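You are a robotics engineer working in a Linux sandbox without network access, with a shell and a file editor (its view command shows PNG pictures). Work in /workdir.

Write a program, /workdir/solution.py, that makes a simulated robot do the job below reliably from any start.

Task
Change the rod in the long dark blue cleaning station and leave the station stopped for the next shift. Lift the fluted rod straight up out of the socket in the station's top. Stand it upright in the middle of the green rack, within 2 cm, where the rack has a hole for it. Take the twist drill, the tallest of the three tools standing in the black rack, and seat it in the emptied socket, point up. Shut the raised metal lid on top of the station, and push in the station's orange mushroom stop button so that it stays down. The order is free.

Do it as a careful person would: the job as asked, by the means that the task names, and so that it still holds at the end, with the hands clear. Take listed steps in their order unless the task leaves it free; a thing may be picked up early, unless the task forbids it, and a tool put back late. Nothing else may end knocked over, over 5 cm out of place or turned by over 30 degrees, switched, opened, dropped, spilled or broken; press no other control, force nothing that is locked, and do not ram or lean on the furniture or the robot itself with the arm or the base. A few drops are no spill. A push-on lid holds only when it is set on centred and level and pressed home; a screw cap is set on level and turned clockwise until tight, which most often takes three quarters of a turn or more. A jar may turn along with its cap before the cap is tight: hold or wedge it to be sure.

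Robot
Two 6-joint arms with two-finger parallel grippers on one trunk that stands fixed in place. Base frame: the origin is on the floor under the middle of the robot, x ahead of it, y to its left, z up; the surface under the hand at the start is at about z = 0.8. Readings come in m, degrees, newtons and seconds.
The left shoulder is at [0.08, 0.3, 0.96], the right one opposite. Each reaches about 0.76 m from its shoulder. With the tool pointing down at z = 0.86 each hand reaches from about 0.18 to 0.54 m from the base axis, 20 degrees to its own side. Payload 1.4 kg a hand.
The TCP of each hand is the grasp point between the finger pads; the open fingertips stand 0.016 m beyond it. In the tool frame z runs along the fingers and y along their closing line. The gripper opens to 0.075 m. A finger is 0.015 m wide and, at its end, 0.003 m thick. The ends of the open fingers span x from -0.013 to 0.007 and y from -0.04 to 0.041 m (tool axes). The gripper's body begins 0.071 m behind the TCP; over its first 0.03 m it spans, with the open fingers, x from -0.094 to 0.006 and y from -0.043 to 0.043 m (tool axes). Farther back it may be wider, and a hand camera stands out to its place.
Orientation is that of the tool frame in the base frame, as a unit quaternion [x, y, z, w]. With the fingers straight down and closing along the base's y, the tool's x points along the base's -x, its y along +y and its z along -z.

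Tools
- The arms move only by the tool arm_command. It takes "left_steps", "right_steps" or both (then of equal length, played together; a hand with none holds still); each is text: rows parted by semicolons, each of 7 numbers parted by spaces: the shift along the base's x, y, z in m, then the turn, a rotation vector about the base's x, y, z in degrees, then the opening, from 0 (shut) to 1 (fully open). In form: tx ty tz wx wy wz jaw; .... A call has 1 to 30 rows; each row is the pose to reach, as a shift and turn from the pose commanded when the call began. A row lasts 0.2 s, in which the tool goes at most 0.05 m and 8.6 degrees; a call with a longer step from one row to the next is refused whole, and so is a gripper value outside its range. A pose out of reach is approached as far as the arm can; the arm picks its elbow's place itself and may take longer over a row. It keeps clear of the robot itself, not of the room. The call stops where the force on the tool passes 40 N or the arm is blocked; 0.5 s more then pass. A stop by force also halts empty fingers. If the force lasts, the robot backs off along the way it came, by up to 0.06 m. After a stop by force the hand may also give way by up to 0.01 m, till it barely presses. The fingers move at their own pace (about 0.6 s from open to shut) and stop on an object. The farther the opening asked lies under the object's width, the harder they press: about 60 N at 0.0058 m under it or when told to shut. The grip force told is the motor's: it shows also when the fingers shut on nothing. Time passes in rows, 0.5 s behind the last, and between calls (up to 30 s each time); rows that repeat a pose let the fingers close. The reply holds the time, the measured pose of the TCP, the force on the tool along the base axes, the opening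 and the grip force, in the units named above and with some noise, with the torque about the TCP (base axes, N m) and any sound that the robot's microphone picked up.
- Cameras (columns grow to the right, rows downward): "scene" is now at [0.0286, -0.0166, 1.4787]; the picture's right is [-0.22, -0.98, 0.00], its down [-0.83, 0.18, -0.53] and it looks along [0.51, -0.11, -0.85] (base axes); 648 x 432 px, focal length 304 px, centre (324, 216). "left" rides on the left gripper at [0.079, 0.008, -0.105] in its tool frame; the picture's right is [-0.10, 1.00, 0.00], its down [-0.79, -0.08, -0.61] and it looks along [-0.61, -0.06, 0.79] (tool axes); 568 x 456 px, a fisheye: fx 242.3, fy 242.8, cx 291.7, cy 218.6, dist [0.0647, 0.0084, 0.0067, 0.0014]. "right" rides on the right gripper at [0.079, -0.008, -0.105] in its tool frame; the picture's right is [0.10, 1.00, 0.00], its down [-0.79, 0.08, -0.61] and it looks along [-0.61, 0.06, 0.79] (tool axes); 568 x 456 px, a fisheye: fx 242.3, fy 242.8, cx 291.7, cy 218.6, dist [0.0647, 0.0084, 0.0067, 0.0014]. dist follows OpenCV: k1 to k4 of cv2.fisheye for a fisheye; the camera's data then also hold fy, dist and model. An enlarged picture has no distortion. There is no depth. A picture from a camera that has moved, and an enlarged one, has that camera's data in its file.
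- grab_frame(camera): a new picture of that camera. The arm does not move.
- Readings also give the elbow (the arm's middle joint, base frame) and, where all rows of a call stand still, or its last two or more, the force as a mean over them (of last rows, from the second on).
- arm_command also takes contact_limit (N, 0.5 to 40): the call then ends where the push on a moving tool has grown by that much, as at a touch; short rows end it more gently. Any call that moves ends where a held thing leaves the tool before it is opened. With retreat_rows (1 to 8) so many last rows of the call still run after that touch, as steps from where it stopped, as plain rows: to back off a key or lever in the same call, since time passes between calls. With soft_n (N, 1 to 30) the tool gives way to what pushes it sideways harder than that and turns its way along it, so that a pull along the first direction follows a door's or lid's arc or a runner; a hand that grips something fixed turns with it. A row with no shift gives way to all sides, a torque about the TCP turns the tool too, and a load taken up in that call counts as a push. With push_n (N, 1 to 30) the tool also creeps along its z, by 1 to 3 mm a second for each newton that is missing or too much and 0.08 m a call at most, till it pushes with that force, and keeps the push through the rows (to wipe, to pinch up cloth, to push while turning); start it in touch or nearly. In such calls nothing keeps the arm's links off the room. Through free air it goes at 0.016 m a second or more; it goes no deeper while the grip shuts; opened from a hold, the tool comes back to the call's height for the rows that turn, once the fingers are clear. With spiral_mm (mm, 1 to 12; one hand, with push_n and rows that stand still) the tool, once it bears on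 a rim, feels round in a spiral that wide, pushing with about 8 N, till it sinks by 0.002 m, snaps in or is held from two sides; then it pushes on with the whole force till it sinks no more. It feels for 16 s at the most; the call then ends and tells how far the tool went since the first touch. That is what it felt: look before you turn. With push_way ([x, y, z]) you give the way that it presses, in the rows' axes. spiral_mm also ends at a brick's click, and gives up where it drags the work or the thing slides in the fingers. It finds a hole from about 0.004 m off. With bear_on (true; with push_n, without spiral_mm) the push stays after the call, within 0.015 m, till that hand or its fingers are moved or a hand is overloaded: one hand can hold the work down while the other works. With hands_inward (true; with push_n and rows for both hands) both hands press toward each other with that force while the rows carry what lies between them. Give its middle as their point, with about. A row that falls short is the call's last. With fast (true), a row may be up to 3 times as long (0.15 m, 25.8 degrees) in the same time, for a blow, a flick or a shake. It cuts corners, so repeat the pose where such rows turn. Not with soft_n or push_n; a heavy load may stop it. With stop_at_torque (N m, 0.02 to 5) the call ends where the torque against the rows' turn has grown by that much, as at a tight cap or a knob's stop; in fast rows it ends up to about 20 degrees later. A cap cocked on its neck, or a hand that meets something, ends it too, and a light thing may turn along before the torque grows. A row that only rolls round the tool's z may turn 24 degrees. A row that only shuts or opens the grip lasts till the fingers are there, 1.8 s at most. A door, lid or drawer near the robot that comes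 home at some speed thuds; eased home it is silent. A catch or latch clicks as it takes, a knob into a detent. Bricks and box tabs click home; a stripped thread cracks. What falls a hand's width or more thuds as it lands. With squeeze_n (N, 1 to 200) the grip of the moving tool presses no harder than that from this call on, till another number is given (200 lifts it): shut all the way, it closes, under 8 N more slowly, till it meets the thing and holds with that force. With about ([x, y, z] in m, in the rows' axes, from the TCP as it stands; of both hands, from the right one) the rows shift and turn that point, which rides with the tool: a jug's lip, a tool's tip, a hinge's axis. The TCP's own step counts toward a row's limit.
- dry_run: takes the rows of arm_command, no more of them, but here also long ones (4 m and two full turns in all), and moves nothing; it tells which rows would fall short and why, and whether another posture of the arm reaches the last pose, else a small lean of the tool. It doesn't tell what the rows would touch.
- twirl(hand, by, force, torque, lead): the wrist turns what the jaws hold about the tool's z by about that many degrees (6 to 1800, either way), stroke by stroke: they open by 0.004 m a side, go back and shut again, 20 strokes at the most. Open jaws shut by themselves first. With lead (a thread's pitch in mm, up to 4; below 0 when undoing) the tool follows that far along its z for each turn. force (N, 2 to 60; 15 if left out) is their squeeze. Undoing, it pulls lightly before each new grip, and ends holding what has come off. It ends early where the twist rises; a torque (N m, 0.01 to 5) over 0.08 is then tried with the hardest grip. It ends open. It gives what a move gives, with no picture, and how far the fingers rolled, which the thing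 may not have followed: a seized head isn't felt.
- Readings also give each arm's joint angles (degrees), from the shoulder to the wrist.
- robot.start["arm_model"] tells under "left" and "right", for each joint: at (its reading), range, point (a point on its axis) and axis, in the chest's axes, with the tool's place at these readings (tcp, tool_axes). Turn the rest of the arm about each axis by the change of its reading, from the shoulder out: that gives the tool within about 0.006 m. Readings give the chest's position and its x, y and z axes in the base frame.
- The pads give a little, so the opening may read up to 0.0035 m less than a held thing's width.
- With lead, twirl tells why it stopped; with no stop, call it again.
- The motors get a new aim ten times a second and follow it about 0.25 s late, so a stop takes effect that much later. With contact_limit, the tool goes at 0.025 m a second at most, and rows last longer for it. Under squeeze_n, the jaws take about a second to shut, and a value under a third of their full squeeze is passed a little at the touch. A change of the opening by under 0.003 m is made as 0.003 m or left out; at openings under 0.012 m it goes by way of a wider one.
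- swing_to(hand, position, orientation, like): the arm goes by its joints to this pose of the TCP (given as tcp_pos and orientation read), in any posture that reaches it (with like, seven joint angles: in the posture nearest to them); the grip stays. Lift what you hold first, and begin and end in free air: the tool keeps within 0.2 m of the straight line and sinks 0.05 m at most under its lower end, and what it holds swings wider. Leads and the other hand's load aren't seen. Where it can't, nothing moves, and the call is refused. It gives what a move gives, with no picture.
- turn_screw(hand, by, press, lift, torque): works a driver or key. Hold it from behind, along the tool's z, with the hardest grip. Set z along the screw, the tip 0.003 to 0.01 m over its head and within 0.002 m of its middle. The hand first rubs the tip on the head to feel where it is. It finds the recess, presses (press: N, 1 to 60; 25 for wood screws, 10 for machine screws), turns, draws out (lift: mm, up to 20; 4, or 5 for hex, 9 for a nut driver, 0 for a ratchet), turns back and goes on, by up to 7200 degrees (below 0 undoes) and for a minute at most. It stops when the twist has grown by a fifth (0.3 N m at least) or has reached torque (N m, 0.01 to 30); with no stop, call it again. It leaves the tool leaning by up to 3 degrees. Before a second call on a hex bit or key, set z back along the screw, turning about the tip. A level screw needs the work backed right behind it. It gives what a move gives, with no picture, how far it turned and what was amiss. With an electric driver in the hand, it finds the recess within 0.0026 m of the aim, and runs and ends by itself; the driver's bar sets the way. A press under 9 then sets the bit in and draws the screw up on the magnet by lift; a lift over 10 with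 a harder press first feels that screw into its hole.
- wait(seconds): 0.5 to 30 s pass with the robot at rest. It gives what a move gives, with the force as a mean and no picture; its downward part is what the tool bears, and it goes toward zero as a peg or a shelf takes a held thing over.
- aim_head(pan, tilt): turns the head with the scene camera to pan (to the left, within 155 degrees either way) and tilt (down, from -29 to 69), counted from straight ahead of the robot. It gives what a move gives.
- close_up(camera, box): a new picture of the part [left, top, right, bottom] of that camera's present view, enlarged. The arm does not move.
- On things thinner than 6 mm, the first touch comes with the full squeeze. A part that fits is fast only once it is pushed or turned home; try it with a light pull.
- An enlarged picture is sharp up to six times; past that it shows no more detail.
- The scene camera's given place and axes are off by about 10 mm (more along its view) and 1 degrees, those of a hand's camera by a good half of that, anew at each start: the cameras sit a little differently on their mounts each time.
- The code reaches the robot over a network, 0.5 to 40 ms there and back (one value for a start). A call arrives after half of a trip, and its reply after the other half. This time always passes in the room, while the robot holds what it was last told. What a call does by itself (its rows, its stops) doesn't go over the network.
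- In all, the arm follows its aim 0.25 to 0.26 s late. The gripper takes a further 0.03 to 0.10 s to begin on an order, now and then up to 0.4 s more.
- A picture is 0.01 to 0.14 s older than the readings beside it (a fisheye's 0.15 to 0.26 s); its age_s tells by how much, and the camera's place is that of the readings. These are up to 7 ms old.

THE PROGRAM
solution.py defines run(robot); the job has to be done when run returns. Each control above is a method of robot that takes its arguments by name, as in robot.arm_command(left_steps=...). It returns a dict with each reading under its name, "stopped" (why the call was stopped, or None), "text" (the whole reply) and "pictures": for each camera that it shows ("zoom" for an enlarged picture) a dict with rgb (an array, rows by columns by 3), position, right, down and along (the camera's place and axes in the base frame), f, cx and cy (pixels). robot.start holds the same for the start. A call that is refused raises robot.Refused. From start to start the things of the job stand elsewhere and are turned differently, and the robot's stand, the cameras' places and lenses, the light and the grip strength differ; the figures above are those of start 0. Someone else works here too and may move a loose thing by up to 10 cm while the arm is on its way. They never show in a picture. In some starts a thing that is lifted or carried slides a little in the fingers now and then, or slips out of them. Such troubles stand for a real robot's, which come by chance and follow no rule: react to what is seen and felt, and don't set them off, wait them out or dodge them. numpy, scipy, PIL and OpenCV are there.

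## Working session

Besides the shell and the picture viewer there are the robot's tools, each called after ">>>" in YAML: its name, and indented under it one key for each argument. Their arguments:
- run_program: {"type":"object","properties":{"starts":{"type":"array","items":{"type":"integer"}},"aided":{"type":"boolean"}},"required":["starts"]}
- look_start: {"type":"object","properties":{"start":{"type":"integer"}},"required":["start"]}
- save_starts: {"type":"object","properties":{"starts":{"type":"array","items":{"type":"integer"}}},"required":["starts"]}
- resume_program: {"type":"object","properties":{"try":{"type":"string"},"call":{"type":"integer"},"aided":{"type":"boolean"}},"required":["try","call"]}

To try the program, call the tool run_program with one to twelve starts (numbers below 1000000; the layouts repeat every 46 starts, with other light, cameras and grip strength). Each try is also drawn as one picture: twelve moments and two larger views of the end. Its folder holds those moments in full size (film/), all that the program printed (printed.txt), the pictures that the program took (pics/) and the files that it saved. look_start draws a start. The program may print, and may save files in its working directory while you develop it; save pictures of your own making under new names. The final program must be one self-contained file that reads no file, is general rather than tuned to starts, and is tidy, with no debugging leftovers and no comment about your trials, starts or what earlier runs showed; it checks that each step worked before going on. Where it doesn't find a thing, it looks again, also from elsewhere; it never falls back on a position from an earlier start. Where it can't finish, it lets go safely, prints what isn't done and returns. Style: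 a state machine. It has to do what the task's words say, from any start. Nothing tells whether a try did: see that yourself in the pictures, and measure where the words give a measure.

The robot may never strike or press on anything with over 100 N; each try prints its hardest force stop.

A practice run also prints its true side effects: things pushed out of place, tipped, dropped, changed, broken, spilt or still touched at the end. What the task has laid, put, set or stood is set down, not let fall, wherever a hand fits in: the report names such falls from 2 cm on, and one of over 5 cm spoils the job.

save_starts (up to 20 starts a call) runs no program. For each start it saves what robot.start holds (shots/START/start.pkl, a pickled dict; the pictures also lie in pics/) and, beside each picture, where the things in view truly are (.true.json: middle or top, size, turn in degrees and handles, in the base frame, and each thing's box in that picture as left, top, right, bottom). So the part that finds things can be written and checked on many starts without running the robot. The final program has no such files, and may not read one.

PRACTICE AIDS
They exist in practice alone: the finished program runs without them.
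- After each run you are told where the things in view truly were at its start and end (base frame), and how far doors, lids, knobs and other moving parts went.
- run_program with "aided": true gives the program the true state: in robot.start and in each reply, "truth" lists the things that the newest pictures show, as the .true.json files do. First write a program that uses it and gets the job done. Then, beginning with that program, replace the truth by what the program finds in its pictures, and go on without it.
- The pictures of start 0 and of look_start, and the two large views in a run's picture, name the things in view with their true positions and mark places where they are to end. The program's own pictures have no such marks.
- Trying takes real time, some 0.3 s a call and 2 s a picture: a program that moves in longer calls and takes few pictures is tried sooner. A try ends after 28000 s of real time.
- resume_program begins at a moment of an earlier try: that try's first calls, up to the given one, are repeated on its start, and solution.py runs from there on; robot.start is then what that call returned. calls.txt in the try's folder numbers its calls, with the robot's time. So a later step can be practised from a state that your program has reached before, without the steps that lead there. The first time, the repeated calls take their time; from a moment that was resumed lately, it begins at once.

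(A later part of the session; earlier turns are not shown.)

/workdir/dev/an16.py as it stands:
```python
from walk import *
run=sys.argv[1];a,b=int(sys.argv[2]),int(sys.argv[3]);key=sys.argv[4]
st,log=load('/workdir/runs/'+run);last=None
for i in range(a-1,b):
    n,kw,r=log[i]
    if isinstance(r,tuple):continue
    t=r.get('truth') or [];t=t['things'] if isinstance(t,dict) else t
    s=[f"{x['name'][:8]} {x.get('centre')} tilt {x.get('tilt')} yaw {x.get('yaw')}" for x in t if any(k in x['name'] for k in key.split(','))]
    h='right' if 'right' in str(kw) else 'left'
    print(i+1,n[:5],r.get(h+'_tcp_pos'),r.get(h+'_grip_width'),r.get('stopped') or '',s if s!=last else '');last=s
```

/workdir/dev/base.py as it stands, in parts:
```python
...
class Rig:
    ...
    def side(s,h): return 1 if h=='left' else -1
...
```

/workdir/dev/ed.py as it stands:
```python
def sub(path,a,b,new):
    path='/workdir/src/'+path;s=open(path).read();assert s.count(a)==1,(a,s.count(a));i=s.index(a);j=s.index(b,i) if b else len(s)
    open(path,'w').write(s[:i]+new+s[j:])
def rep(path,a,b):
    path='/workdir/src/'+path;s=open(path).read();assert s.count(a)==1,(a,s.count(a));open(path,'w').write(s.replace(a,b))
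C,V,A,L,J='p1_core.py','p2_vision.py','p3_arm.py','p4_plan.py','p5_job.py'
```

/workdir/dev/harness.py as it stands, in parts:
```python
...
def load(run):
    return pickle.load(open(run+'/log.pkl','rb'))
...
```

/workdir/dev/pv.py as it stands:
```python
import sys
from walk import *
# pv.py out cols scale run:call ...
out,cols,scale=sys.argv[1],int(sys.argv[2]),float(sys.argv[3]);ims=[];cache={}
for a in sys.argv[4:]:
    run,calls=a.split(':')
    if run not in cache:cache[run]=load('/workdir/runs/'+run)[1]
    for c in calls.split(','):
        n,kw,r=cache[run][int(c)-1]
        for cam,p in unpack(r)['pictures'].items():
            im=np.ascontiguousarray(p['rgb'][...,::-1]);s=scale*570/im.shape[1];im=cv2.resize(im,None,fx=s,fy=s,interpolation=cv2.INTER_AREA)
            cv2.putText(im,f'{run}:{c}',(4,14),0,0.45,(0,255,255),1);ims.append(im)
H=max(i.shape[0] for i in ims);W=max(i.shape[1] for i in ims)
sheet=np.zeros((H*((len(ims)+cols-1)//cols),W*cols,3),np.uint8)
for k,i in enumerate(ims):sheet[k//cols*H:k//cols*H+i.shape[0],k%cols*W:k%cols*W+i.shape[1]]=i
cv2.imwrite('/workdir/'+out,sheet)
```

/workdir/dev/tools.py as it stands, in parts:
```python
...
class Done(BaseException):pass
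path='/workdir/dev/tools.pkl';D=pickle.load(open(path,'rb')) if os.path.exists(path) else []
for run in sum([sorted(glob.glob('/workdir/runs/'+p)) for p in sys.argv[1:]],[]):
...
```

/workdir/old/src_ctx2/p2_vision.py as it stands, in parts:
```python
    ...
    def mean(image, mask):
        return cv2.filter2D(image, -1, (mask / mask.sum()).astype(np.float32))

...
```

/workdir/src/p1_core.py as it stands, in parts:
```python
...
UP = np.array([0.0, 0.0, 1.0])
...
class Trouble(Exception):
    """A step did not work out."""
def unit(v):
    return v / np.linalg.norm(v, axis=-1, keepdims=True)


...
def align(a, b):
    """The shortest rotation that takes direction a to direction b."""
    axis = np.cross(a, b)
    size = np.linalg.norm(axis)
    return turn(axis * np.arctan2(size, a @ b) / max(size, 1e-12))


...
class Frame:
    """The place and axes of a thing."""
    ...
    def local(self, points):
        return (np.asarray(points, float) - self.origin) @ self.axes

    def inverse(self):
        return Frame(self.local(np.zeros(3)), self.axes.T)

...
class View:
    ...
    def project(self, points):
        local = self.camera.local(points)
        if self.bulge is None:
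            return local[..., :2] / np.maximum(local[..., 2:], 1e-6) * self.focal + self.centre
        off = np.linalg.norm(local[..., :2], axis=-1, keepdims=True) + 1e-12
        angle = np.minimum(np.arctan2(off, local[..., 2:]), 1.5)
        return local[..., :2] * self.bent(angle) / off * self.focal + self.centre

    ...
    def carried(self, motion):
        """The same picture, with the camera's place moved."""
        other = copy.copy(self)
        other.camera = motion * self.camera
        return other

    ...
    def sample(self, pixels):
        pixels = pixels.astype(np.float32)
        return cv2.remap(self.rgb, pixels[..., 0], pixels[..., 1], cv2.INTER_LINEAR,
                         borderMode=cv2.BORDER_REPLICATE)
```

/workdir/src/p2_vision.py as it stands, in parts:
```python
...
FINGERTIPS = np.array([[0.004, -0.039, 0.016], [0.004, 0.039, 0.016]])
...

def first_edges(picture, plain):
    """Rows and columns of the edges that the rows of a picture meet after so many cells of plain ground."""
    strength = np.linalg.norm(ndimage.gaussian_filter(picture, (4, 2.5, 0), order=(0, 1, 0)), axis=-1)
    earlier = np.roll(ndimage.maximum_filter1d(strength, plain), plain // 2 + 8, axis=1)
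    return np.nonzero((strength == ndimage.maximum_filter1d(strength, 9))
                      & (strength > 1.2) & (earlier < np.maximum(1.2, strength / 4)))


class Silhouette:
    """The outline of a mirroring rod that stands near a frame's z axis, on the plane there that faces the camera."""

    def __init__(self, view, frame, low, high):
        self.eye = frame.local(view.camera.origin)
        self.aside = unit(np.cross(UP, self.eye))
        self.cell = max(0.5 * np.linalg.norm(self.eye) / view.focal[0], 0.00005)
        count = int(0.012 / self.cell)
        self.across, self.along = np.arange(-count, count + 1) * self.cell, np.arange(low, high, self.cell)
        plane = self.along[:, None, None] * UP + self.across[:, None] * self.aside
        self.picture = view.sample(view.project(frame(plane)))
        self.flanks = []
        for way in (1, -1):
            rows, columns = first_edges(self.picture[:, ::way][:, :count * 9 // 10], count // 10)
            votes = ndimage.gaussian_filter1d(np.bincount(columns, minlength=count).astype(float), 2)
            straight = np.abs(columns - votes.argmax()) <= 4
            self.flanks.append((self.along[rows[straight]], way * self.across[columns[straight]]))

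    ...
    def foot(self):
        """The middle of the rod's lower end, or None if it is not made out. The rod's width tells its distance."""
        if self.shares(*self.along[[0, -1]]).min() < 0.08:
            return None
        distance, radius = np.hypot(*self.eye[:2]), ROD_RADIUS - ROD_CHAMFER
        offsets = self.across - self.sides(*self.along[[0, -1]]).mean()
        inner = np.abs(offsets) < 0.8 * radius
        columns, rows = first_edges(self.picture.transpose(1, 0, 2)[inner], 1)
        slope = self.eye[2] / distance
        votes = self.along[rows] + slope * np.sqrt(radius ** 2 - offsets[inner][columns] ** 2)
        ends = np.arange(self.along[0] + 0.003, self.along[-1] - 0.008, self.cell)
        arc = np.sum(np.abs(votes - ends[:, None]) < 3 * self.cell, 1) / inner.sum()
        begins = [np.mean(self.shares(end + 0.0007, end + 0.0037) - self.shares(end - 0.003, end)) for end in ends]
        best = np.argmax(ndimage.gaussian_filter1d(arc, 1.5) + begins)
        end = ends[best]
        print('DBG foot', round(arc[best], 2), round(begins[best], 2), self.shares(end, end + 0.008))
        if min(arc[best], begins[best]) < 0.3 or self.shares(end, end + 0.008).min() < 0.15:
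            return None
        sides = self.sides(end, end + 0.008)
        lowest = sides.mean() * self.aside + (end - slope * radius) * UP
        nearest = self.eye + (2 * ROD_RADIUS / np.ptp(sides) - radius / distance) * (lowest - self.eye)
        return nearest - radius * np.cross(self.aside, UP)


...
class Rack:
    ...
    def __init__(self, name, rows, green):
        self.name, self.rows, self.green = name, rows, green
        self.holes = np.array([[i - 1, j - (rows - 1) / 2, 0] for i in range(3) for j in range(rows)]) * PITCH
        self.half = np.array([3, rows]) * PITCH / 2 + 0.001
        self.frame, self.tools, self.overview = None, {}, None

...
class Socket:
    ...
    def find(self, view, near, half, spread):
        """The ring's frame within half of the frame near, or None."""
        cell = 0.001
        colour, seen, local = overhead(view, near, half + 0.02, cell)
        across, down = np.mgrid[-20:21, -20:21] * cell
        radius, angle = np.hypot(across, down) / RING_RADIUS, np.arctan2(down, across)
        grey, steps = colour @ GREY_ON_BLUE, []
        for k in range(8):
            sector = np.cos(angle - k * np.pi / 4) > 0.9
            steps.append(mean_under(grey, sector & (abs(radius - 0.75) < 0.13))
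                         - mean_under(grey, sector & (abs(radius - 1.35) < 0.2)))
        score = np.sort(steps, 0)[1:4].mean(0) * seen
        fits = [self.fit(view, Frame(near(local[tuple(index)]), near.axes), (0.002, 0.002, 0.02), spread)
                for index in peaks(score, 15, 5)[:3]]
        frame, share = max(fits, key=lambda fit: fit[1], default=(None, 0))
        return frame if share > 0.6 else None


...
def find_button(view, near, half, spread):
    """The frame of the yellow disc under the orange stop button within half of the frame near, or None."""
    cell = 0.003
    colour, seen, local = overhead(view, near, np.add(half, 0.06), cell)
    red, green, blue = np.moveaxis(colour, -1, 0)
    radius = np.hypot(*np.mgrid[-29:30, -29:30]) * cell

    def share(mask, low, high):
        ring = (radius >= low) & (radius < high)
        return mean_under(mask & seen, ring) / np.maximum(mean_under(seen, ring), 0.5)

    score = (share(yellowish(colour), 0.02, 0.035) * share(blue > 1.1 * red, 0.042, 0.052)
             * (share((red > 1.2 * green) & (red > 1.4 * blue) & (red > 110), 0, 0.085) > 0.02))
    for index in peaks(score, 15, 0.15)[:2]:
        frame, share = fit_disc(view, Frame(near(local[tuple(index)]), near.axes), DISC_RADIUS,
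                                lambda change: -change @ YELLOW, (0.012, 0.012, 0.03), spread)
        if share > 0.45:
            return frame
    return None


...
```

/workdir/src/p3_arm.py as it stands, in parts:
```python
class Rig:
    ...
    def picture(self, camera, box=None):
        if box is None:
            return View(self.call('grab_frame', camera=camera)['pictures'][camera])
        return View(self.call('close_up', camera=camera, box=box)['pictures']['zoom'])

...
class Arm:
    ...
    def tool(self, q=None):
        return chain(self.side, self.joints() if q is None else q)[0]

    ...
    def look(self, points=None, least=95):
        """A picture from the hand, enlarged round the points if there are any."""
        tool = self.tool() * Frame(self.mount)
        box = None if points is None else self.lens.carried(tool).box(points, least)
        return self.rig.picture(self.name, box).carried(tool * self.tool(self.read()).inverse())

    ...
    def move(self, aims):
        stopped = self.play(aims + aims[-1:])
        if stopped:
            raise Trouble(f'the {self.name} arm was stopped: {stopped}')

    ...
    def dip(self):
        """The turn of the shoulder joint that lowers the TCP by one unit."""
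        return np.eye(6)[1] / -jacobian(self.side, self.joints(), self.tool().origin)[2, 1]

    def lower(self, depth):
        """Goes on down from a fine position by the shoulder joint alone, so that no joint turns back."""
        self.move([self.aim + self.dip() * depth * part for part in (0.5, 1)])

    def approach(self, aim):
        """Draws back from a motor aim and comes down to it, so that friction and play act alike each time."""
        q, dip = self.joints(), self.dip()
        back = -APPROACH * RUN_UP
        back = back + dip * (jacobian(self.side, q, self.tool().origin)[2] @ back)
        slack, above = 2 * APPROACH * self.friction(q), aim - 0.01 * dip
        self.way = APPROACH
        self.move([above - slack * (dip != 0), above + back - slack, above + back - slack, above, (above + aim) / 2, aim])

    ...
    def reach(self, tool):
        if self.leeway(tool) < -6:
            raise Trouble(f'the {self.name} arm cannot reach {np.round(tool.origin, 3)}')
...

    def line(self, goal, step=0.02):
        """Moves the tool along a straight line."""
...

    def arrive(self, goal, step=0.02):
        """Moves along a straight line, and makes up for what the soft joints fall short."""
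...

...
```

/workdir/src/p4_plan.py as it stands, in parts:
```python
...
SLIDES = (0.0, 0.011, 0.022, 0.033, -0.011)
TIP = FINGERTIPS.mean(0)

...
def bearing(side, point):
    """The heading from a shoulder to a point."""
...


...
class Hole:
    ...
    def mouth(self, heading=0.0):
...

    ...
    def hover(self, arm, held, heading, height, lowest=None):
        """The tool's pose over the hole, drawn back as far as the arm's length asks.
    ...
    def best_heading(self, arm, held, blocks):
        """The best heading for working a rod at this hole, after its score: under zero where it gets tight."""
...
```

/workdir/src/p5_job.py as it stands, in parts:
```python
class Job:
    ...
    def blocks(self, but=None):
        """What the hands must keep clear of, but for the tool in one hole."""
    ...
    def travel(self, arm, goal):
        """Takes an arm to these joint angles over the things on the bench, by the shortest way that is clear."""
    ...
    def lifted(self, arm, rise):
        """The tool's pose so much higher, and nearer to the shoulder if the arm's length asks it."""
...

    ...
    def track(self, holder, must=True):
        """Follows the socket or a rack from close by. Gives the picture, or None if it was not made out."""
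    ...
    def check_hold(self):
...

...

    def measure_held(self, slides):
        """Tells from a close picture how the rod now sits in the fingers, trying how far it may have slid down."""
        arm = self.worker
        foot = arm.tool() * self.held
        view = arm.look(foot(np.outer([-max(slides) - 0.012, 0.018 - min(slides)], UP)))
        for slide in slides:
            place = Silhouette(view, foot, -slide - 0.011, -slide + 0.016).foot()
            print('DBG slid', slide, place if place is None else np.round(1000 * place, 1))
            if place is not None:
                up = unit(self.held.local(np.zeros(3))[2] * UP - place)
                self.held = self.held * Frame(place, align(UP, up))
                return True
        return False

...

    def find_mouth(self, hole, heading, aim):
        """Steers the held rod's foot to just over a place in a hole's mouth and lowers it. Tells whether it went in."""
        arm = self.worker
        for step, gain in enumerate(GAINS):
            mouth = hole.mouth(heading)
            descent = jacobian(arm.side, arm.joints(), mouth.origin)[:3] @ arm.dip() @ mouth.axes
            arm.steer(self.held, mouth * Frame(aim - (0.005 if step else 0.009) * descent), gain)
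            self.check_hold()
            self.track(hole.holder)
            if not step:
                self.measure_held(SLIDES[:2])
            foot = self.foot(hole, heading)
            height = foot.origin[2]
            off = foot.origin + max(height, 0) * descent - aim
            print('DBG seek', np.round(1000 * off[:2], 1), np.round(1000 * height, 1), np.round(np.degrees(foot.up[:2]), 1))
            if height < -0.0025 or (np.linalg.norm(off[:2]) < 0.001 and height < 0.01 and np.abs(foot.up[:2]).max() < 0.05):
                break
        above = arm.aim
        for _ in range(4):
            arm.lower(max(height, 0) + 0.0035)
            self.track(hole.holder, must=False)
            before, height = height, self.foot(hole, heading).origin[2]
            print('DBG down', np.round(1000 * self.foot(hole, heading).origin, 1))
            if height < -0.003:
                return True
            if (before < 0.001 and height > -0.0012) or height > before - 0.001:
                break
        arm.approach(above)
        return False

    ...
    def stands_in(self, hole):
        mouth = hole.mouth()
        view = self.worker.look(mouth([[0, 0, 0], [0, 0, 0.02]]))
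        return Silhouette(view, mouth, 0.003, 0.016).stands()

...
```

```bash
cd /workdir/dev; mkdir -p ../old/src_ctx6; cp ../src/*.py ../old/src_ctx6/; cat > /tmp/e1.py <<'EOF'
import sys; sys.path.insert(0,'/workdir/dev')
from ed import *
sub(V,'def first_edges(','    earlier = np.roll','''def first_edges(pictures, plain):
    """Rows and columns of the edges, common to most pictures, that the rows meet after so many cells of plain ground."""
    change = ndimage.gaussian_filter(pictures, (0, 4, 2.5, 0), order=(0, 0, 1, 0))
    strength = np.median(np.linalg.norm(change, axis=-1), 0)
''')
rep(V,'''    def __init__(self, view, frame, low, high):
        self.eye = frame.local(view.camera.origin)''','''    def __init__(self, views, frame, low, high):
        self.eye = frame.local(views[0].camera.origin)''')
rep(V,"np.linalg.norm(self.eye) / view.focal[0], 0.00005)","np.linalg.norm(self.eye) / views[0].focal[0], 0.00005)")
rep(V,"self.picture = view.sample(view.project(frame(plane)))","self.pictures = np.array([view.sample(view.project(frame(plane))) for view in views])")
rep(V,"first_edges(self.picture[:, ::way][:, :count * 9 // 10], count // 10)","first_edges(self.pictures[:, :, ::way][:, :, :count * 9 // 10], count // 10)")
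rep(V,"first_edges(self.picture.transpose(1, 0, 2)[inner], 1)","first_edges(self.pictures.swapaxes(1, 2)[:, inner], 1)")
rep(V,"(0.012, 0.012, 0.03), spread)","(0.012, 0.012, 0.08), spread)")
rep(V,"(0.002, 0.002, 0.02), spread)","(0.002, 0.002, 0.05), spread)")
sub(A,'    def lower(self','    def approach','''    def lower(self, depth, sway=0.0):
        """Goes on down from a fine position by the shoulder joint alone; then the wrist sways so far to each side."""
        steps = [(0.5, 0), (1, 0)] + [(1, side) for side in (0.5, 1, 0.3, -0.4, -1, -0.4, 0) if sway]
        self.move([self.aim + self.dip() * depth * part + np.eye(6)[4] * sway * side for part, side in steps])

''')
sub(J,'    def measure_held(','    def find_mouth','''    def look_at_foot(self, slides):
        """A close picture of where the held rod's foot may be, with the camera's place in the tool frame."""
        arm = self.worker
        view = arm.look((arm.tool() * self.held)(np.outer([-max(slides) - 0.012, 0.018 - min(slides)], UP)))
        return view.carried(arm.tool().inverse())

    def measure_held(self, views, slides, swing):
        """Tells how the rod now sits in the fingers, trying how far it may have slid. Its foot may have swung so far."""
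        for slide in slides:
            place = Silhouette(views, self.held, -slide - 0.011, -slide + 0.016).foot()
            print('DBG slid', slide, place if place is None else np.round(1000 * place, 1))
            if place is not None and np.linalg.norm(place[:2]) < swing:
                up = unit(self.held.local(np.zeros(3))[2] * UP - place)
                self.held = self.held * Frame(place, align(UP, up))
                return True
        return False

    def come_over(self, hole):
        """Brings the held rod over a hole and measures how it has slid in the fingers. Gives the heading."""
        arm = self.worker
        for _ in range(3):
            planned = self.held
            score, heading = hole.best_heading(arm, planned, self.blocks())
            print('DBG put', round(score, 1), round(heading - bearing(arm.side, hole.mouth().origin)))
            if score < -8:
                raise Trouble(f'the {hole.holder.name} is out of reach with this grasp')
            self.travel(arm, arm.reach(hole.hover(arm, planned, heading, 0.065) * Frame([0, 0.014, 0])))
            views = [self.look_at_foot(SLIDES)]
            for height, aside in ((0.055, -0.014), (0.045, 0.0)):
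                arm.line(hole.hover(arm, planned, heading, height) * Frame([0, aside, 0]), step=0.012)
                views.append(self.look_at_foot(SLIDES))
            self.measure_held(views, SLIDES, 0.03)
            arm.arrive(hole.hover(arm, self.held, heading, 0.022, 0.012), step=0.01)
            self.check_hold()
            self.track(hole.holder)
            if self.measure_held([self.look_at_foot(SLIDES)], SLIDES, 0.008) and self.held.up @ planned.up > np.cos(0.07):
                break
            arm.line(self.lifted(arm, 0.03))
        return heading

''')
rep(J,"                self.measure_held(SLIDES[:2])","                self.measure_held([self.look_at_foot(SLIDES[:2])], SLIDES[:2], 0.006)")
sub(J,'''        for _ in range(4):
            arm.lower(''','        arm.approach(above)','''        for push in (0.0035, 0.004, 0.006, 0.007):
            arm.lower(np.clip(height, 0, 0.012) + push, SWAY * (height < 0.0005))
            self.track(hole.holder, must=False)
            before, (*off, height) = height, self.foot(hole, heading).origin
            print('DBG down', np.round(1000 * self.foot(hole, heading).origin, 1))
            if height < -0.003:
                return True
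            if np.linalg.norm(off) > 0.0028 or height > max(before - 0.001, 0.003):
                break
''')
rep(J,"Silhouette(view, mouth, 0.003, 0.016)","Silhouette([view], mouth, 0.003, 0.016)")
rep(L,"TIP = FINGERTIPS.mean(0)","SWAY = np.radians(1.0)\nTIP = FINGERTIPS.mean(0)")
EOF
python3 /tmp/e1.py; python3 -c "import walk"; cat show.sh
```

```text
#!/bin/bash
# show.sh run-glob pattern
for d in /workdir/runs/$1; do echo "== $(basename $d)"; grep -v "^ \|Traceback" $d/dbg.txt | sed 's/DBG //' | grep -E "$2" | cut -c1-${3:-130}; done
```

>>> run_program:
  starts: [16,23,17,11]
  aided: true

```text
start 16: the program ran to its end; ended at 398 s after 329 calls; force stops 0; side effects: none; picture: runs/028_start16/film.png
truly, at the start (base frame, m): fluted ball-nose rod middle [0.742, 0.061, 0.906], turned 0.0 degrees; finished rod rack middle [0.26, 0.119, 0.817], turned -156.0 degrees; carbide drill middle [0.362, -0.119, 0.852], turned 141.0 degrees; station rod socket top [0.742, 0.061, 0.856], turned 0.0 degrees; demagnetiser lid middle [0.764, 0.01, 0.946], turned to 105.0 degrees (shut 0.0, open 105.0); station emergency stop middle [0.696, -0.337, 0.899], slid to 0.0 (shut 0.0, open 0.006); thick end mill middle [0.447, 0.348, 0.81], turned -90.0 degrees; red rod tray middle [0.447, 0.36, 0.808], turned 0.0 degrees; green rod tray middle [0.447, 0.22, 0.808], turned 0.0 degrees; grey rod tray middle [0.535, -0.32, 0.808], turned 0.0 degrees; carbide rod blank middle [0.535, -0.358, 0.809], turned -90.0 degrees; short end mill middle [0.4, -0.119, 0.844], turned -125.0 degrees; incoming rod rack middle [0.362, -0.1, 0.817], turned 0.0 degrees; short end mill middle [0.324, -0.081, 0.844], turned 47.0 degrees; short end mill middle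 [0.21, 0.138, 0.844], turned -156.0 degrees
truly, at the end (base frame, m): fluted ball-nose rod middle [0.259, 0.12, 0.858], turned -54.0 degrees; finished rod rack middle [0.26, 0.12, 0.817], turned -155.0 degrees; carbide drill middle [0.742, 0.061, 0.901], turned -151.0 degrees; station rod socket top [0.742, 0.061, 0.856], turned 0.0 degrees; demagnetiser lid middle [0.764, -0.073, 0.874], turned to -0.0 degrees (shut 0.0, open 105.0); station emergency stop middle [0.696, -0.337, 0.893], slid to 0.006 (shut 0.0, open 0.006)
truly, parts that move: demagnetiser lid turns from 0 (shut) to 105 (open) degrees: 105 at the start, -0 to 105 on the way, -0 at the end; station emergency stop slides from 0 (shut) to 6 (open) mm: 0 at the start, 0 to 6 on the way, 6 at the end; station power selector turns from 0 (shut) to 60 (open) degrees: 60 at the start, 60 to 60 on the way, 60 at the end; gauge lifting lever slides from 0 (shut) to 22 (open) mm: -0 at the start, -0 to -0 on the way, -0 at the end; blow button slides from 0 (shut) to 4 (open) mm: -0 at the start, -0 to -0 on the way, -0 at the end; stop button slides from 0 (shut) to 4 (open) mm: -0 at the start, -0 to -0 on the way, -0 at the end; demag button slides from 0 (shut) to 4 (open) mm: -0 at the start, -0 to -0 on the way, -0 at the end; reset button slides from 0 (shut) to 4 (open) mm: -0 at the start, -0 to -0 on the way, -0 at the end
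set_piece: the drill does not go down in the socket
set_piece: the socket is out of reach with this grasp

start 23: the program ran to its end; ended at 319 s after 260 calls; force stops 0; side effects: task rod tipped; picture: runs/028_start23/film.png
truly, at the start (base frame, m): fluted ball-nose rod middle [0.742, 0.211, 0.906], turned 0.0 degrees; finished rod rack middle [0.326, 0.225, 0.817], turned -104.0 degrees; carbide drill middle [0.287, 0.031, 0.852], turned 141.0 degrees; station rod socket top [0.742, 0.211, 0.856], turned 0.0 degrees; demagnetiser lid middle [0.764, 0.16, 0.946], turned to 105.0 degrees (shut 0.0, open 105.0); station emergency stop middle [0.696, -0.187, 0.899], slid to 0.0 (shut 0.0, open 0.006); green rod tray middle [0.372, 0.37, 0.808], turned 0.0 degrees; short end mill middle [0.28, 0.197, 0.844], turned -104.0 degrees; carbide rod blank middle [0.535, -0.208, 0.809], turned -90.0 degrees; grey rod tray middle [0.535, -0.17, 0.808], turned 0.0 degrees; thick end mill middle [0.372, 0.498, 0.81], turned -90.0 degrees; red rod tray middle [0.372, 0.51, 0.808], turned 0.0 degrees; short end mill middle [0.249, 0.069, 0.844], turned 47.0 degrees; short end mill middle [0.325, 0.031, 0.844], turned -125.0 degrees; incoming rod rack middle [0.287, 0.05, 0.817], turned 0.0 degrees; blow button middle [0.761, -0.222, 0.882], slid to -0.0 (shut 0.0, open 0.004)
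truly, at the end (base frame, m): fluted ball-nose rod middle [0.315, 0.257, 0.839], turned -3.0 degrees; finished rod rack middle [0.326, 0.226, 0.817], turned -104.0 degrees; carbide drill middle [0.743, 0.211, 0.901], turned -174.0 degrees; station rod socket top [0.742, 0.211, 0.856], turned 0.0 degrees; demagnetiser lid middle [0.764, 0.077, 0.874], turned to -0.0 degrees (shut 0.0, open 105.0); station emergency stop middle [0.696, -0.187, 0.893], slid to 0.006 (shut 0.0, open 0.006); thick end mill middle [0.372, 0.498, 0.81], turned -90.0 degrees; red rod tray middle [0.372, 0.51, 0.808], turned 0.0 degrees; green rod tray middle [0.372, 0.37, 0.808], turned 0.0 degrees; tube cap middle [0.5, -0.715, 0.901], turned 0.0 degrees; packing tube middle [0.5, -0.715, 0.85], turned 0.0 degrees
truly, parts that move: demagnetiser lid turns from 0 (shut) to 105 (open) degrees: 105 at the start, -0 to 105 on the way, -0 at the end; station emergency stop slides from 0 (shut) to 6 (open) mm: 0 at the start, 0 to 6 on the way, 6 at the end; blow button slides from 0 (shut) to 4 (open) mm: -0 at the start, -0 to -0 on the way, -0 at the end; gauge lifting lever slides from 0 (shut) to 22 (open) mm: -0 at the start, -0 to -0 on the way, -0 at the end; station power selector turns from 0 (shut) to 60 (open) degrees: 60 at the start, 60 to 60 on the way, 60 at the end; demag button slides from 0 (shut) to 4 (open) mm: -0 at the start, -0 to -0 on the way, -0 at the end; reset button slides from 0 (shut) to 4 (open) mm: -0 at the start, -0 to -0 on the way, -0 at the end; stop button slides from 0 (shut) to 4 (open) mm: -0 at the start, -0 to -0 on the way, -0 at the end
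The rod does not stand in the green rack.
Not done: the rod is not in the green rack.

start 17: the program ran to its end; ended at 226 s after 167 calls; force stops 0; side effects: none; picture: runs/028_start17/film.png
truly, at the start (base frame, m): fluted ball-nose rod middle [0.742, 0.061, 0.906], turned 0.0 degrees; finished rod rack middle [0.379, 0.089, 0.817], turned 91.0 degrees; carbide drill middle [0.336, -0.119, 0.852], turned 141.0 degrees; station rod socket top [0.742, 0.061, 0.856], turned 0.0 degrees; demagnetiser lid middle [0.764, 0.01, 0.946], turned to 105.0 degrees (shut 0.0, open 105.0); station emergency stop middle [0.696, -0.337, 0.899], slid to 0.0 (shut 0.0, open 0.006); thick end mill middle [0.421, 0.348, 0.81], turned -90.0 degrees; red rod tray middle [0.421, 0.36, 0.808], turned 0.0 degrees; green rod tray middle [0.421, 0.22, 0.808], turned 0.0 degrees; grey rod tray middle [0.535, -0.32, 0.808], turned 0.0 degrees; carbide rod blank middle [0.535, -0.358, 0.809], turned -90.0 degrees; short end mill middle [0.416, 0.128, 0.844], turned 91.0 degrees; short end mill middle [0.374, -0.119, 0.844], turned -125.0 degrees; incoming rod rack middle [0.336, -0.1, 0.817], turned 0.0 degrees; short end mill middle [0.298, -0.081, 0.844], turned 47.0 degrees
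truly, at the end (base frame, m): fluted ball-nose rod middle [0.379, 0.089, 0.858], turned -15.0 degrees; finished rod rack middle [0.379, 0.089, 0.817], turned 91.0 degrees; carbide drill middle [0.742, 0.061, 0.901], turned -169.0 degrees; station rod socket top [0.742, 0.061, 0.856], turned 0.0 degrees; demagnetiser lid middle [0.764, -0.073, 0.874], turned to -0.0 degrees (shut 0.0, open 105.0); station emergency stop middle [0.696, -0.337, 0.893], slid to 0.006 (shut 0.0, open 0.006); red rod tray middle [0.421, 0.36, 0.808], turned 0.0 degrees; thick end mill middle [0.421, 0.348, 0.81], turned -90.0 degrees
truly, parts that move: demagnetiser lid turns from 0 (shut) to 105 (open) degrees: 105 at the start, -0 to 105 on the way, -0 at the end; station emergency stop slides from 0 (shut) to 6 (open) mm: 0 at the start, 0 to 6 on the way, 6 at the end; stop button slides from 0 (shut) to 4 (open) mm: -0 at the start, -0 to -0 on the way, -0 at the end; demag button slides from 0 (shut) to 4 (open) mm: -0 at the start, -0 to -0 on the way, -0 at the end; station power selector turns from 0 (shut) to 60 (open) degrees: 60 at the start, 60 to 60 on the way, 60 at the end; blow button slides from 0 (shut) to 4 (open) mm: -0 at the start, -0 to -0 on the way, -0 at the end; reset button slides from 0 (shut) to 4 (open) mm: -0 at the start, -0 to -0 on the way, -0 at the end; gauge lifting lever slides from 0 (shut) to 22 (open) mm: -0 at the start, -0 to -0 on the way, -0 at the end

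start 11: the program ran to its end; ended at 296 s after 226 calls; force stops 0; side effects: none; picture: runs/028_start11/film.png
truly, at the start (base frame, m): fluted ball-nose rod middle [0.742, 0.061, 0.906], turned 0.0 degrees; finished rod rack middle [0.349, 0.056, 0.817], turned -98.0 degrees; carbide drill middle [0.45, -0.184, 0.852], turned 141.0 degrees; station rod socket top [0.742, 0.061, 0.856], turned 0.0 degrees; demagnetiser lid middle [0.764, 0.01, 0.946], turned to 105.0 degrees (shut 0.0, open 105.0); station emergency stop middle [0.696, -0.337, 0.899], slid to 0.0 (shut 0.0, open 0.006); short end mill middle [0.488, -0.184, 0.844], turned -125.0 degrees; incoming rod rack middle [0.45, -0.165, 0.817], turned 0.0 degrees; short end mill middle [0.412, -0.146, 0.844], turned 47.0 degrees; grey rod tray middle [0.535, -0.32, 0.808], turned 0.0 degrees; thick end mill middle [0.535, 0.283, 0.81], turned -90.0 degrees; red rod tray middle [0.535, 0.295, 0.808], turned 0.0 degrees; carbide rod blank middle [0.535, -0.358, 0.809], turned -90.0 degrees; green rod tray middle [0.535, 0.155, 0.808], turned 0.0 degrees; short end mill middle [0.306, 0.024, 0.844], turned -98.0 degrees
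truly, at the end (base frame, m): fluted ball-nose rod middle [0.348, 0.057, 0.858], turned -20.0 degrees; finished rod rack middle [0.349, 0.056, 0.817], turned -98.0 degrees; carbide drill middle [0.451, -0.222, 0.852], turned 114.0 degrees; station rod socket top [0.742, 0.061, 0.856], turned 0.0 degrees; demagnetiser lid middle [0.764, -0.073, 0.874], turned to -0.0 degrees (shut 0.0, open 105.0); station emergency stop middle [0.696, -0.337, 0.893], slid to 0.006 (shut 0.0, open 0.006)
truly, parts that move: demagnetiser lid turns from 0 (shut) to 105 (open) degrees: 105 at the start, -0 to 105 on the way, -0 at the end; station emergency stop slides from 0 (shut) to 6 (open) mm: 0 at the start, 0 to 6 on the way, 6 at the end; station power selector turns from 0 (shut) to 60 (open) degrees: 60 at the start, 60 to 60 on the way, 60 at the end; gauge lifting lever slides from 0 (shut) to 22 (open) mm: -0 at the start, -0 to -0 on the way, -0 at the end; blow button slides from 0 (shut) to 4 (open) mm: -0 at the start, -0 to -0 on the way, -0 at the end; stop button slides from 0 (shut) to 4 (open) mm: -0 at the start, -0 to -0 on the way, -0 at the end; demag button slides from 0 (shut) to 4 (open) mm: -0 at the start, -0 to -0 on the way, -0 at the end; reset button slides from 0 (shut) to 4 (open) mm: -0 at the start, -0 to -0 on the way, -0 at the end
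take_piece: the left arm was stopped: stopped in row 5 (left hand): the held thing left the tool; the commanded pose is now the measured one
set_piece: the socket was lost from view
set_piece: the socket is out of reach with this grasp
find_piece: the left hand cannot get a view of [ 0.47 -0.2   0.84]
find_piece: the left hand cannot get a view of [ 0.47 -0.2   0.84]
find_piece: the left hand cannot get a view of [ 0.47 -0.2   0.84]
find_piece: the left hand cannot get a view of [ 0.47 -0.2   0.84]
find_piece: the left hand cannot get a view of [ 0.47 -0.2   0.84]
find_piece: the left hand cannot get a view of [ 0.47 -0.2   0.84]
Not done: the drill is not in the socket.
```

```bash
cd /workdir; grep -v 'holes\|round\|DBG foot' runs/028_start16/dbg.txt | sed 's/DBG //' | awk '$1>=110' | cut -c1-90 | head -130; echo; grep -v 'holes\|round\|DBG foot' runs/028_start11/dbg.txt | sed 's/DBG //' | awk '$1>=105' | cut -c1-90 | head -90
```

```text
112 slid 0.0 [ 1.7 -0.2  0.8]
112 seek [-0.6 -2.4] 8.7 [ 0.2 -0.3]
114 seek [0.4 0.7] 7.1 [ 0.3 -0.7]
116 down [ 2.6  1.5 -0.8]
120 slid 0.0 [ 0.4 -0.2 -0.2]
120 seek [ 0.1 -0.8] 8.1 [-0.4  0. ]
122 down [ 1.1  1.  -0. ]
124 down [ 2.5  1.5 -0.5]
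128 slid 0.0 [-0.7  0.   0.2]
128 seek [-0.3 -0.9] 7.4 [0.5 0.1]
130 down [-1.1  0.1 -0.6]
132 down [ 0.7  0.4 -2.2]
134 down [ 0.5  0.1 -5.7]
134 seat [ 0.5  0.1 -5.7]
135 seat [  1.   -0.9 -11.2]
136 seat [  0.4  -0.3 -15.1]
137 seat [  0.6  -0.6 -19.9]
138 seat [  0.7  -1.3 -24.2]
139 pushed [  0.   -2.1 -27. ]
143 state find_piece
146 sighted green rack [ 5. -0.  0.]
147 stands [0.9009 0.991 ] [np.float64(-4.8), np.float64(5.1)]
147 state next_part
147 state choose_drill
150 sighted black rack [ 2. -1.  0.]
150 state take_piece
150 plan [ -4.1   3.2   3.8   3.7   2.   -4.3 -10.4   0.3  -6.2] -68
158 pick [-2.8 -3.6 -4.7] [1.  1.4]
159 pick [-0.1  0.5  0.6] [0.1 0.1]
160 held 0.009 [63.2 -0.4 23. ] [-0.939 -0.001 -0.344]
161 lift [  0.4   1.2 -25.4]
162 lift [  0.2   0.6 -16.1]
163 lift [-0.5  0.3 -3.4]
164 lift [-0.6 -0.1  6.9]
165 state set_piece
166 put 6.5 0
173 slid 0.0 [ 2.5  0.3 -1.3]
176 slid 0.0 [ 0.9 -0.8  0.1]
179 slid 0.0 [-1.6  1.1 -0.1]
179 seek [-3.3  0.2] 6.5 [ 0.2 -0.4]
181 seek [-0.5 -0.5] 3.2 [-0.2 -0.5]
183 down [ 0.4  0.1 -4.3]
183 seat [ 0.4  0.1 -4.3]
184 seat [2.5 0.6 0.4]
185 seat [ 3.9  0.5 -0.4]
186 pushed [ 1.7  0.7 -1.9]
187 set_piece: the drill does not go down in the socket
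191 state set_piece
195 put -11.4 0
195 set_piece: the socket is out of reach with this grasp
195 state put_back
198 sighted black rack [ 5. -3.  4.]
199 put 8.2 -45
205 slid 0.0 [-1.1 -0.8  0.8]
208 slid 0.0 [ 1.6 -0.1 -0.6]
211 slid 0.0 [-1.1  0.2  0.7]
211 seek [-0.3 -1.5] 9.3 [ 1. -0.]
213 seek [1.5 0.4] 5.6 [0.5 0. ]
215 seek [-0.5 -0.1] 5.7 [0.5 0.3]
217 down [ 0.5  1.8 -0.2]
219 down [ 1.2  3.3 -0.4]
223 slid 0.0 [-0.4 -0.3 -0.1]
223 seek [-1.5 -1.3] 6.4 [0.5 0.5]
225 seek [ 0.3 -0. ] 3.9 [0.3 0.3]
227 down [0.4 1.  0.5]
229 down [ 0.8  1.9 -0.2]
231 down [ 1.1  1.9 -0.2]
233 down [ 2.9  4.7 -0.5]
237 slid 0.0 [ 0.4 -0.2 -0.1]
237 seek [ 0.4 -2. ] 9.2 [-0.2  0.2]
239 seek [ 0.1 -0.3] 6.1 [0.1 0.1]
241 down [-0.5  0.6 -0.4]
243 down [ 0.4  2.  -0.6]
245 down [ 1.   2.4 -0.5]
247 down [ 2.5  4.7 -0.5]
251 slid 0.0 [-0.2  0.1 -0.2]
251 seek [ 1.5 -0.3] 8.7 [ 0.  -0.3]
253 seek [-0.8 -1. ] 1.9 [0.5 0.4]
255 seek [0.1 0.1] 7.9 [-0.  -0.2]
257 down [ 0.1  0.2 -0.8]
259 down [ 0.3 -0.  -7.2]
259 seat [ 0.3 -0.  -7.2]
260 seat [  0.5   0.2 -11.1]
261 seat [  0.7   0.2 -16.8]
262 seat [  0.4  -0.1 -21.4]
263 seat [  0.6  -0.2 -26.9]
264 pushed [  1.1  -0.6 -27.7]
268 state find_piece
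271 sighted black rack [ 3. -0. -1.]
272 stands [0.9909 0.9364] [np.float64(-5.4), np.float64(4.6)]
272 state take_piece
272 plan [-96.5 -10.2  -4.5   0.8   1.8  -4.4 -10.5   0.1  -6.3] -15
280 pick [-1.2 -1.3 -0.5] [1.3 0.2]
281 held 0.0087 [71.9  0.8 21. ] [-0.959 -0.004 -0.283]
282 lift [  0.6  -0.2 -25.5]
283 lift [  1.4   0.  -10.1]
284 lift [ 1.4 -0.6  1.2]
285 lift [2.9 0.5 8.8]
286 state set_piece
290 put 10.1 0
296 slid 0.0 [ 2.8  0.6 -1.6]
301 slid 0.0 [-0.5  0.8 -0. ]
304 slid 0.0 [-1.6 -0.8  0.6]
304 seek [ 0.1 -2.7] 9.1 [ 1.9 -0.2]
306 seek [-1.3 -0.3] 4.6 [1.9 0. ]
308 seek [0.4 1.4] 10.3 [ 1.3 -0.2]
310 seek [-0.2  0.2] 4.8 [ 1.7 -0.1]
312 down [ 0.5  0.1 -2. ]
314 down [ 0.4  0.  -9.3]
314 seat [ 0.4  0.  -9.3]
315 seat [  0.   -0.3 -12.2]
316 seat [  0.1  -0.2 -12.7]
317 seat [  0.3  -0.1 -13.6]
318 pushed [ -0.2  -2.1 -15.7]
322 state find_piece
326 stands [0.9902 0.9902] [np.float64(-5.0), np.float64(4.8)]
326 state next_part
326 state finish

105 down [-0.7  0.  -4.5]
105 seat [-0.7  0.  -4.5]
106 seat [-0.7  0.5 -8.8]
107 seat [ -1.1   0.9 -13.7]
108 seat [ -1.1   0.8 -18.4]
109 seat [ -0.8   1.3 -24.1]
110 pushed [ -2.1   1.2 -27.2]
114 state find_piece
117 sighted green rack [ 2.  4. -1.]
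118 stands [0.9266 0.9083] [np.float64(-5.1), np.float64(4.8)]
118 state next_part
118 state choose_drill
121 sighted black rack [ 2. -3.  1.]
121 state take_piece
121 plan [-96.5 -96.8  -7.1  -1.7   3.7  -1.8  -7.9   2.7  -3.7] -20
129 pick [ 0.7 -0.2  2. ] [ 0.9 -0.1]
130 held 0.0085 [76.4  0.2 20. ] [-0.961 -0.    -0.276]
131 lift [  1.1  -0.1 -25.3]
132 take_piece: the left arm was stopped: stopped in row 5 (left hand): the held thing lef
133 state find_piece
136 sighted black rack [ 2.  2. -0.]
137 stands [0.9905 0.6857] [np.float64(-4.4), np.float64(5.7)]
137 state take_piece
137 plan [-96.5 -96.8  -7.1  -1.7   3.7  -1.1  -7.1   3.4  -3. ] -20
145 pick [-1.8 -0.3 -1. ] [1.2 0.2]
146 held 0.0088 [72.7 -0.1 21.4] [-0.96 -0.   -0.28]
147 lift [  0.6  -0.1 -25.5]
148 lift [  1.2   1.  -12.9]
149 lift [ 1.3  0.9 -0.8]
150 lift [1.7 0.7 8.4]
151 state set_piece
155 put -2.8 0
161 slid 0.0 [ 4.9 -0.2 -2.1]
165 slid 0.0 [-1.5  0.2  0.5]
168 slid 0.0 None
168 slid 0.011 None
168 seek [-3.6 -0.2] 15.0 [-3.1 -0.1]
170 seek [-0.3  0.8] 12.3 [-3.7  0. ]
172 seek [0.4 0.2] -0.8 [-2.5  0. ]
174 down [ 2.7  1.9 -0.3]
178 slid 0.0 [ 1.1 -0.  -0.4]
178 seek [ 2.6 -0.3] 5.6 [-3.8 -0.1]
180 seek [-1.8  0.3] 8.8 [-3.5  0.1]
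182 seek [ 0.4 -0.3] -0.9 [-2.9  0. ]
184 set_piece: the socket was lost from view
187 state set_piece
191 put -99.0 18
191 set_piece: the socket is out of reach with this grasp
191 state put_back
194 sighted black rack [  2. -36.   1.]
195 put 9.7 -42
201 slid 0.0 [ 2.5 -0.9 -0.8]
204 slid 0.0 [-3.8 -0.4  1.1]
207 slid 0.0 [-0.2 -0.2  0.3]
207 seek [ 0.8 -0.1] 10.6 [ 2.6 -0.1]
209 seek [ 0.9 -1.1] 8.3 [1.3 0.2]
211 seek [-0.7 -0.6] 1.9 [1.3 0.6]
213 down [-1.  -1.1 -5.3]
213 seat [-1.  -1.1 -5.3]
214 seat [-1.1 -0.6 -9.8]
215 seat [ -1.1  -0.7 -15.1]
216 seat [ -1.3  -0.7 -20.7]
217 seat [ -1.2  -0.6 -24.7]
218 pushed [ -0.5  -1.4 -26. ]
222 state find_piece
222 find_piece: the left hand cannot get a view of [ 0.47 -0.2   0.84]
222 state find_piece
222 find_piece: the left hand cannot get a view of [ 0.47 -0.2   0.84]
222 state find_piece
222 find_piece: the left hand cannot get a view of [ 0.47 -0.2   0.84]
222 state find_piece
222 find_piece: the left hand cannot get a view of [ 0.47 -0.2   0.84]
222 state find_piece
222 find_piece: the left hand cannot get a view of [ 0.47 -0.2   0.84]
222 state find_piece
222 find_piece: the left hand cannot get a view of [ 0.47 -0.2   0.84]
222 state next_part
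222 state finish
226 Not done: the drill is not in the socket.
```

```bash
cd /workdir/dev; python3 - <<'EOF'
from harness import *
st,log=load('/workdir/runs/028_start11')
for i in (167,177,193):
    t=log[i][2].get('truth');t=t['things'] if isinstance(t,dict) else t
    for x in t:
        if 'drill' in x['name']:print(i+1,x)
st,log=load('/workdir/runs/028_start23')
for n,k,r in log[::-1]:
    t=r.get('truth') or [];t=t['things'] if isinstance(t,dict) else t
    x=[x for x in t if 'fluted' in x['name']]
    if x:print(x);break
EOF
python3 an16.py 028_start16 181 187 drill; python3 pv.py pics/m.png 3 0.8 028_start11:193,194,184 028_start16:183,181,176
```

```text
168 {'name': 'carbide drill', 'centre': [0.739, 0.061, 0.934], 'size': [0.01, 0.01, 0.089], 'yaw': -166.0, 'tilt': 2, 'foot_top_z': [0.889, 0.979]}
178 {'name': 'carbide drill', 'centre': [0.742, 0.061, 0.922], 'size': [0.01, 0.01, 0.089], 'yaw': -165.0, 'tilt': 2, 'foot_top_z': [0.877, 0.967]}
194 {'name': 'carbide drill', 'centre': [0.416, -0.133, 0.964], 'size': [0.01, 0.01, 0.089], 'yaw': 168.0, 'tilt': 28, 'foot_top_z': [0.921, 1.007]}
[{'name': 'fluted ball-nose rod', 'centre': [0.315, 0.257, 0.839], 'size': [0.01, 0.01, 0.1], 'yaw': -3.0, 'tilt': 90, 'foot_top_z': [0.833, 0.845]}]
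181 close None None  ['carbide  [0.743, 0.06, 0.919] tilt 3 yaw -118.0']
182 arm_c [0.7459, 0.0598, 0.9485] 0.009  ['carbide  [0.744, 0.06, 0.915] tilt 3 yaw -118.0']
183 close None None  
184 arm_c [0.747, 0.06, 0.9532] 0.009  ['carbide  [0.745, 0.06, 0.919] tilt 2 yaw -118.0']
185 arm_c [0.7478, 0.0595, 0.9523] 0.009  ['carbide  [0.746, 0.06, 0.919] tilt 1 yaw -118.0']
186 arm_c [0.7464, 0.0602, 0.9509] 0.009  ['carbide  [0.745, 0.061, 0.919] tilt 2 yaw -118.0']
187 arm_c [0.7465, 0.0609, 0.9518] 0.009  
```

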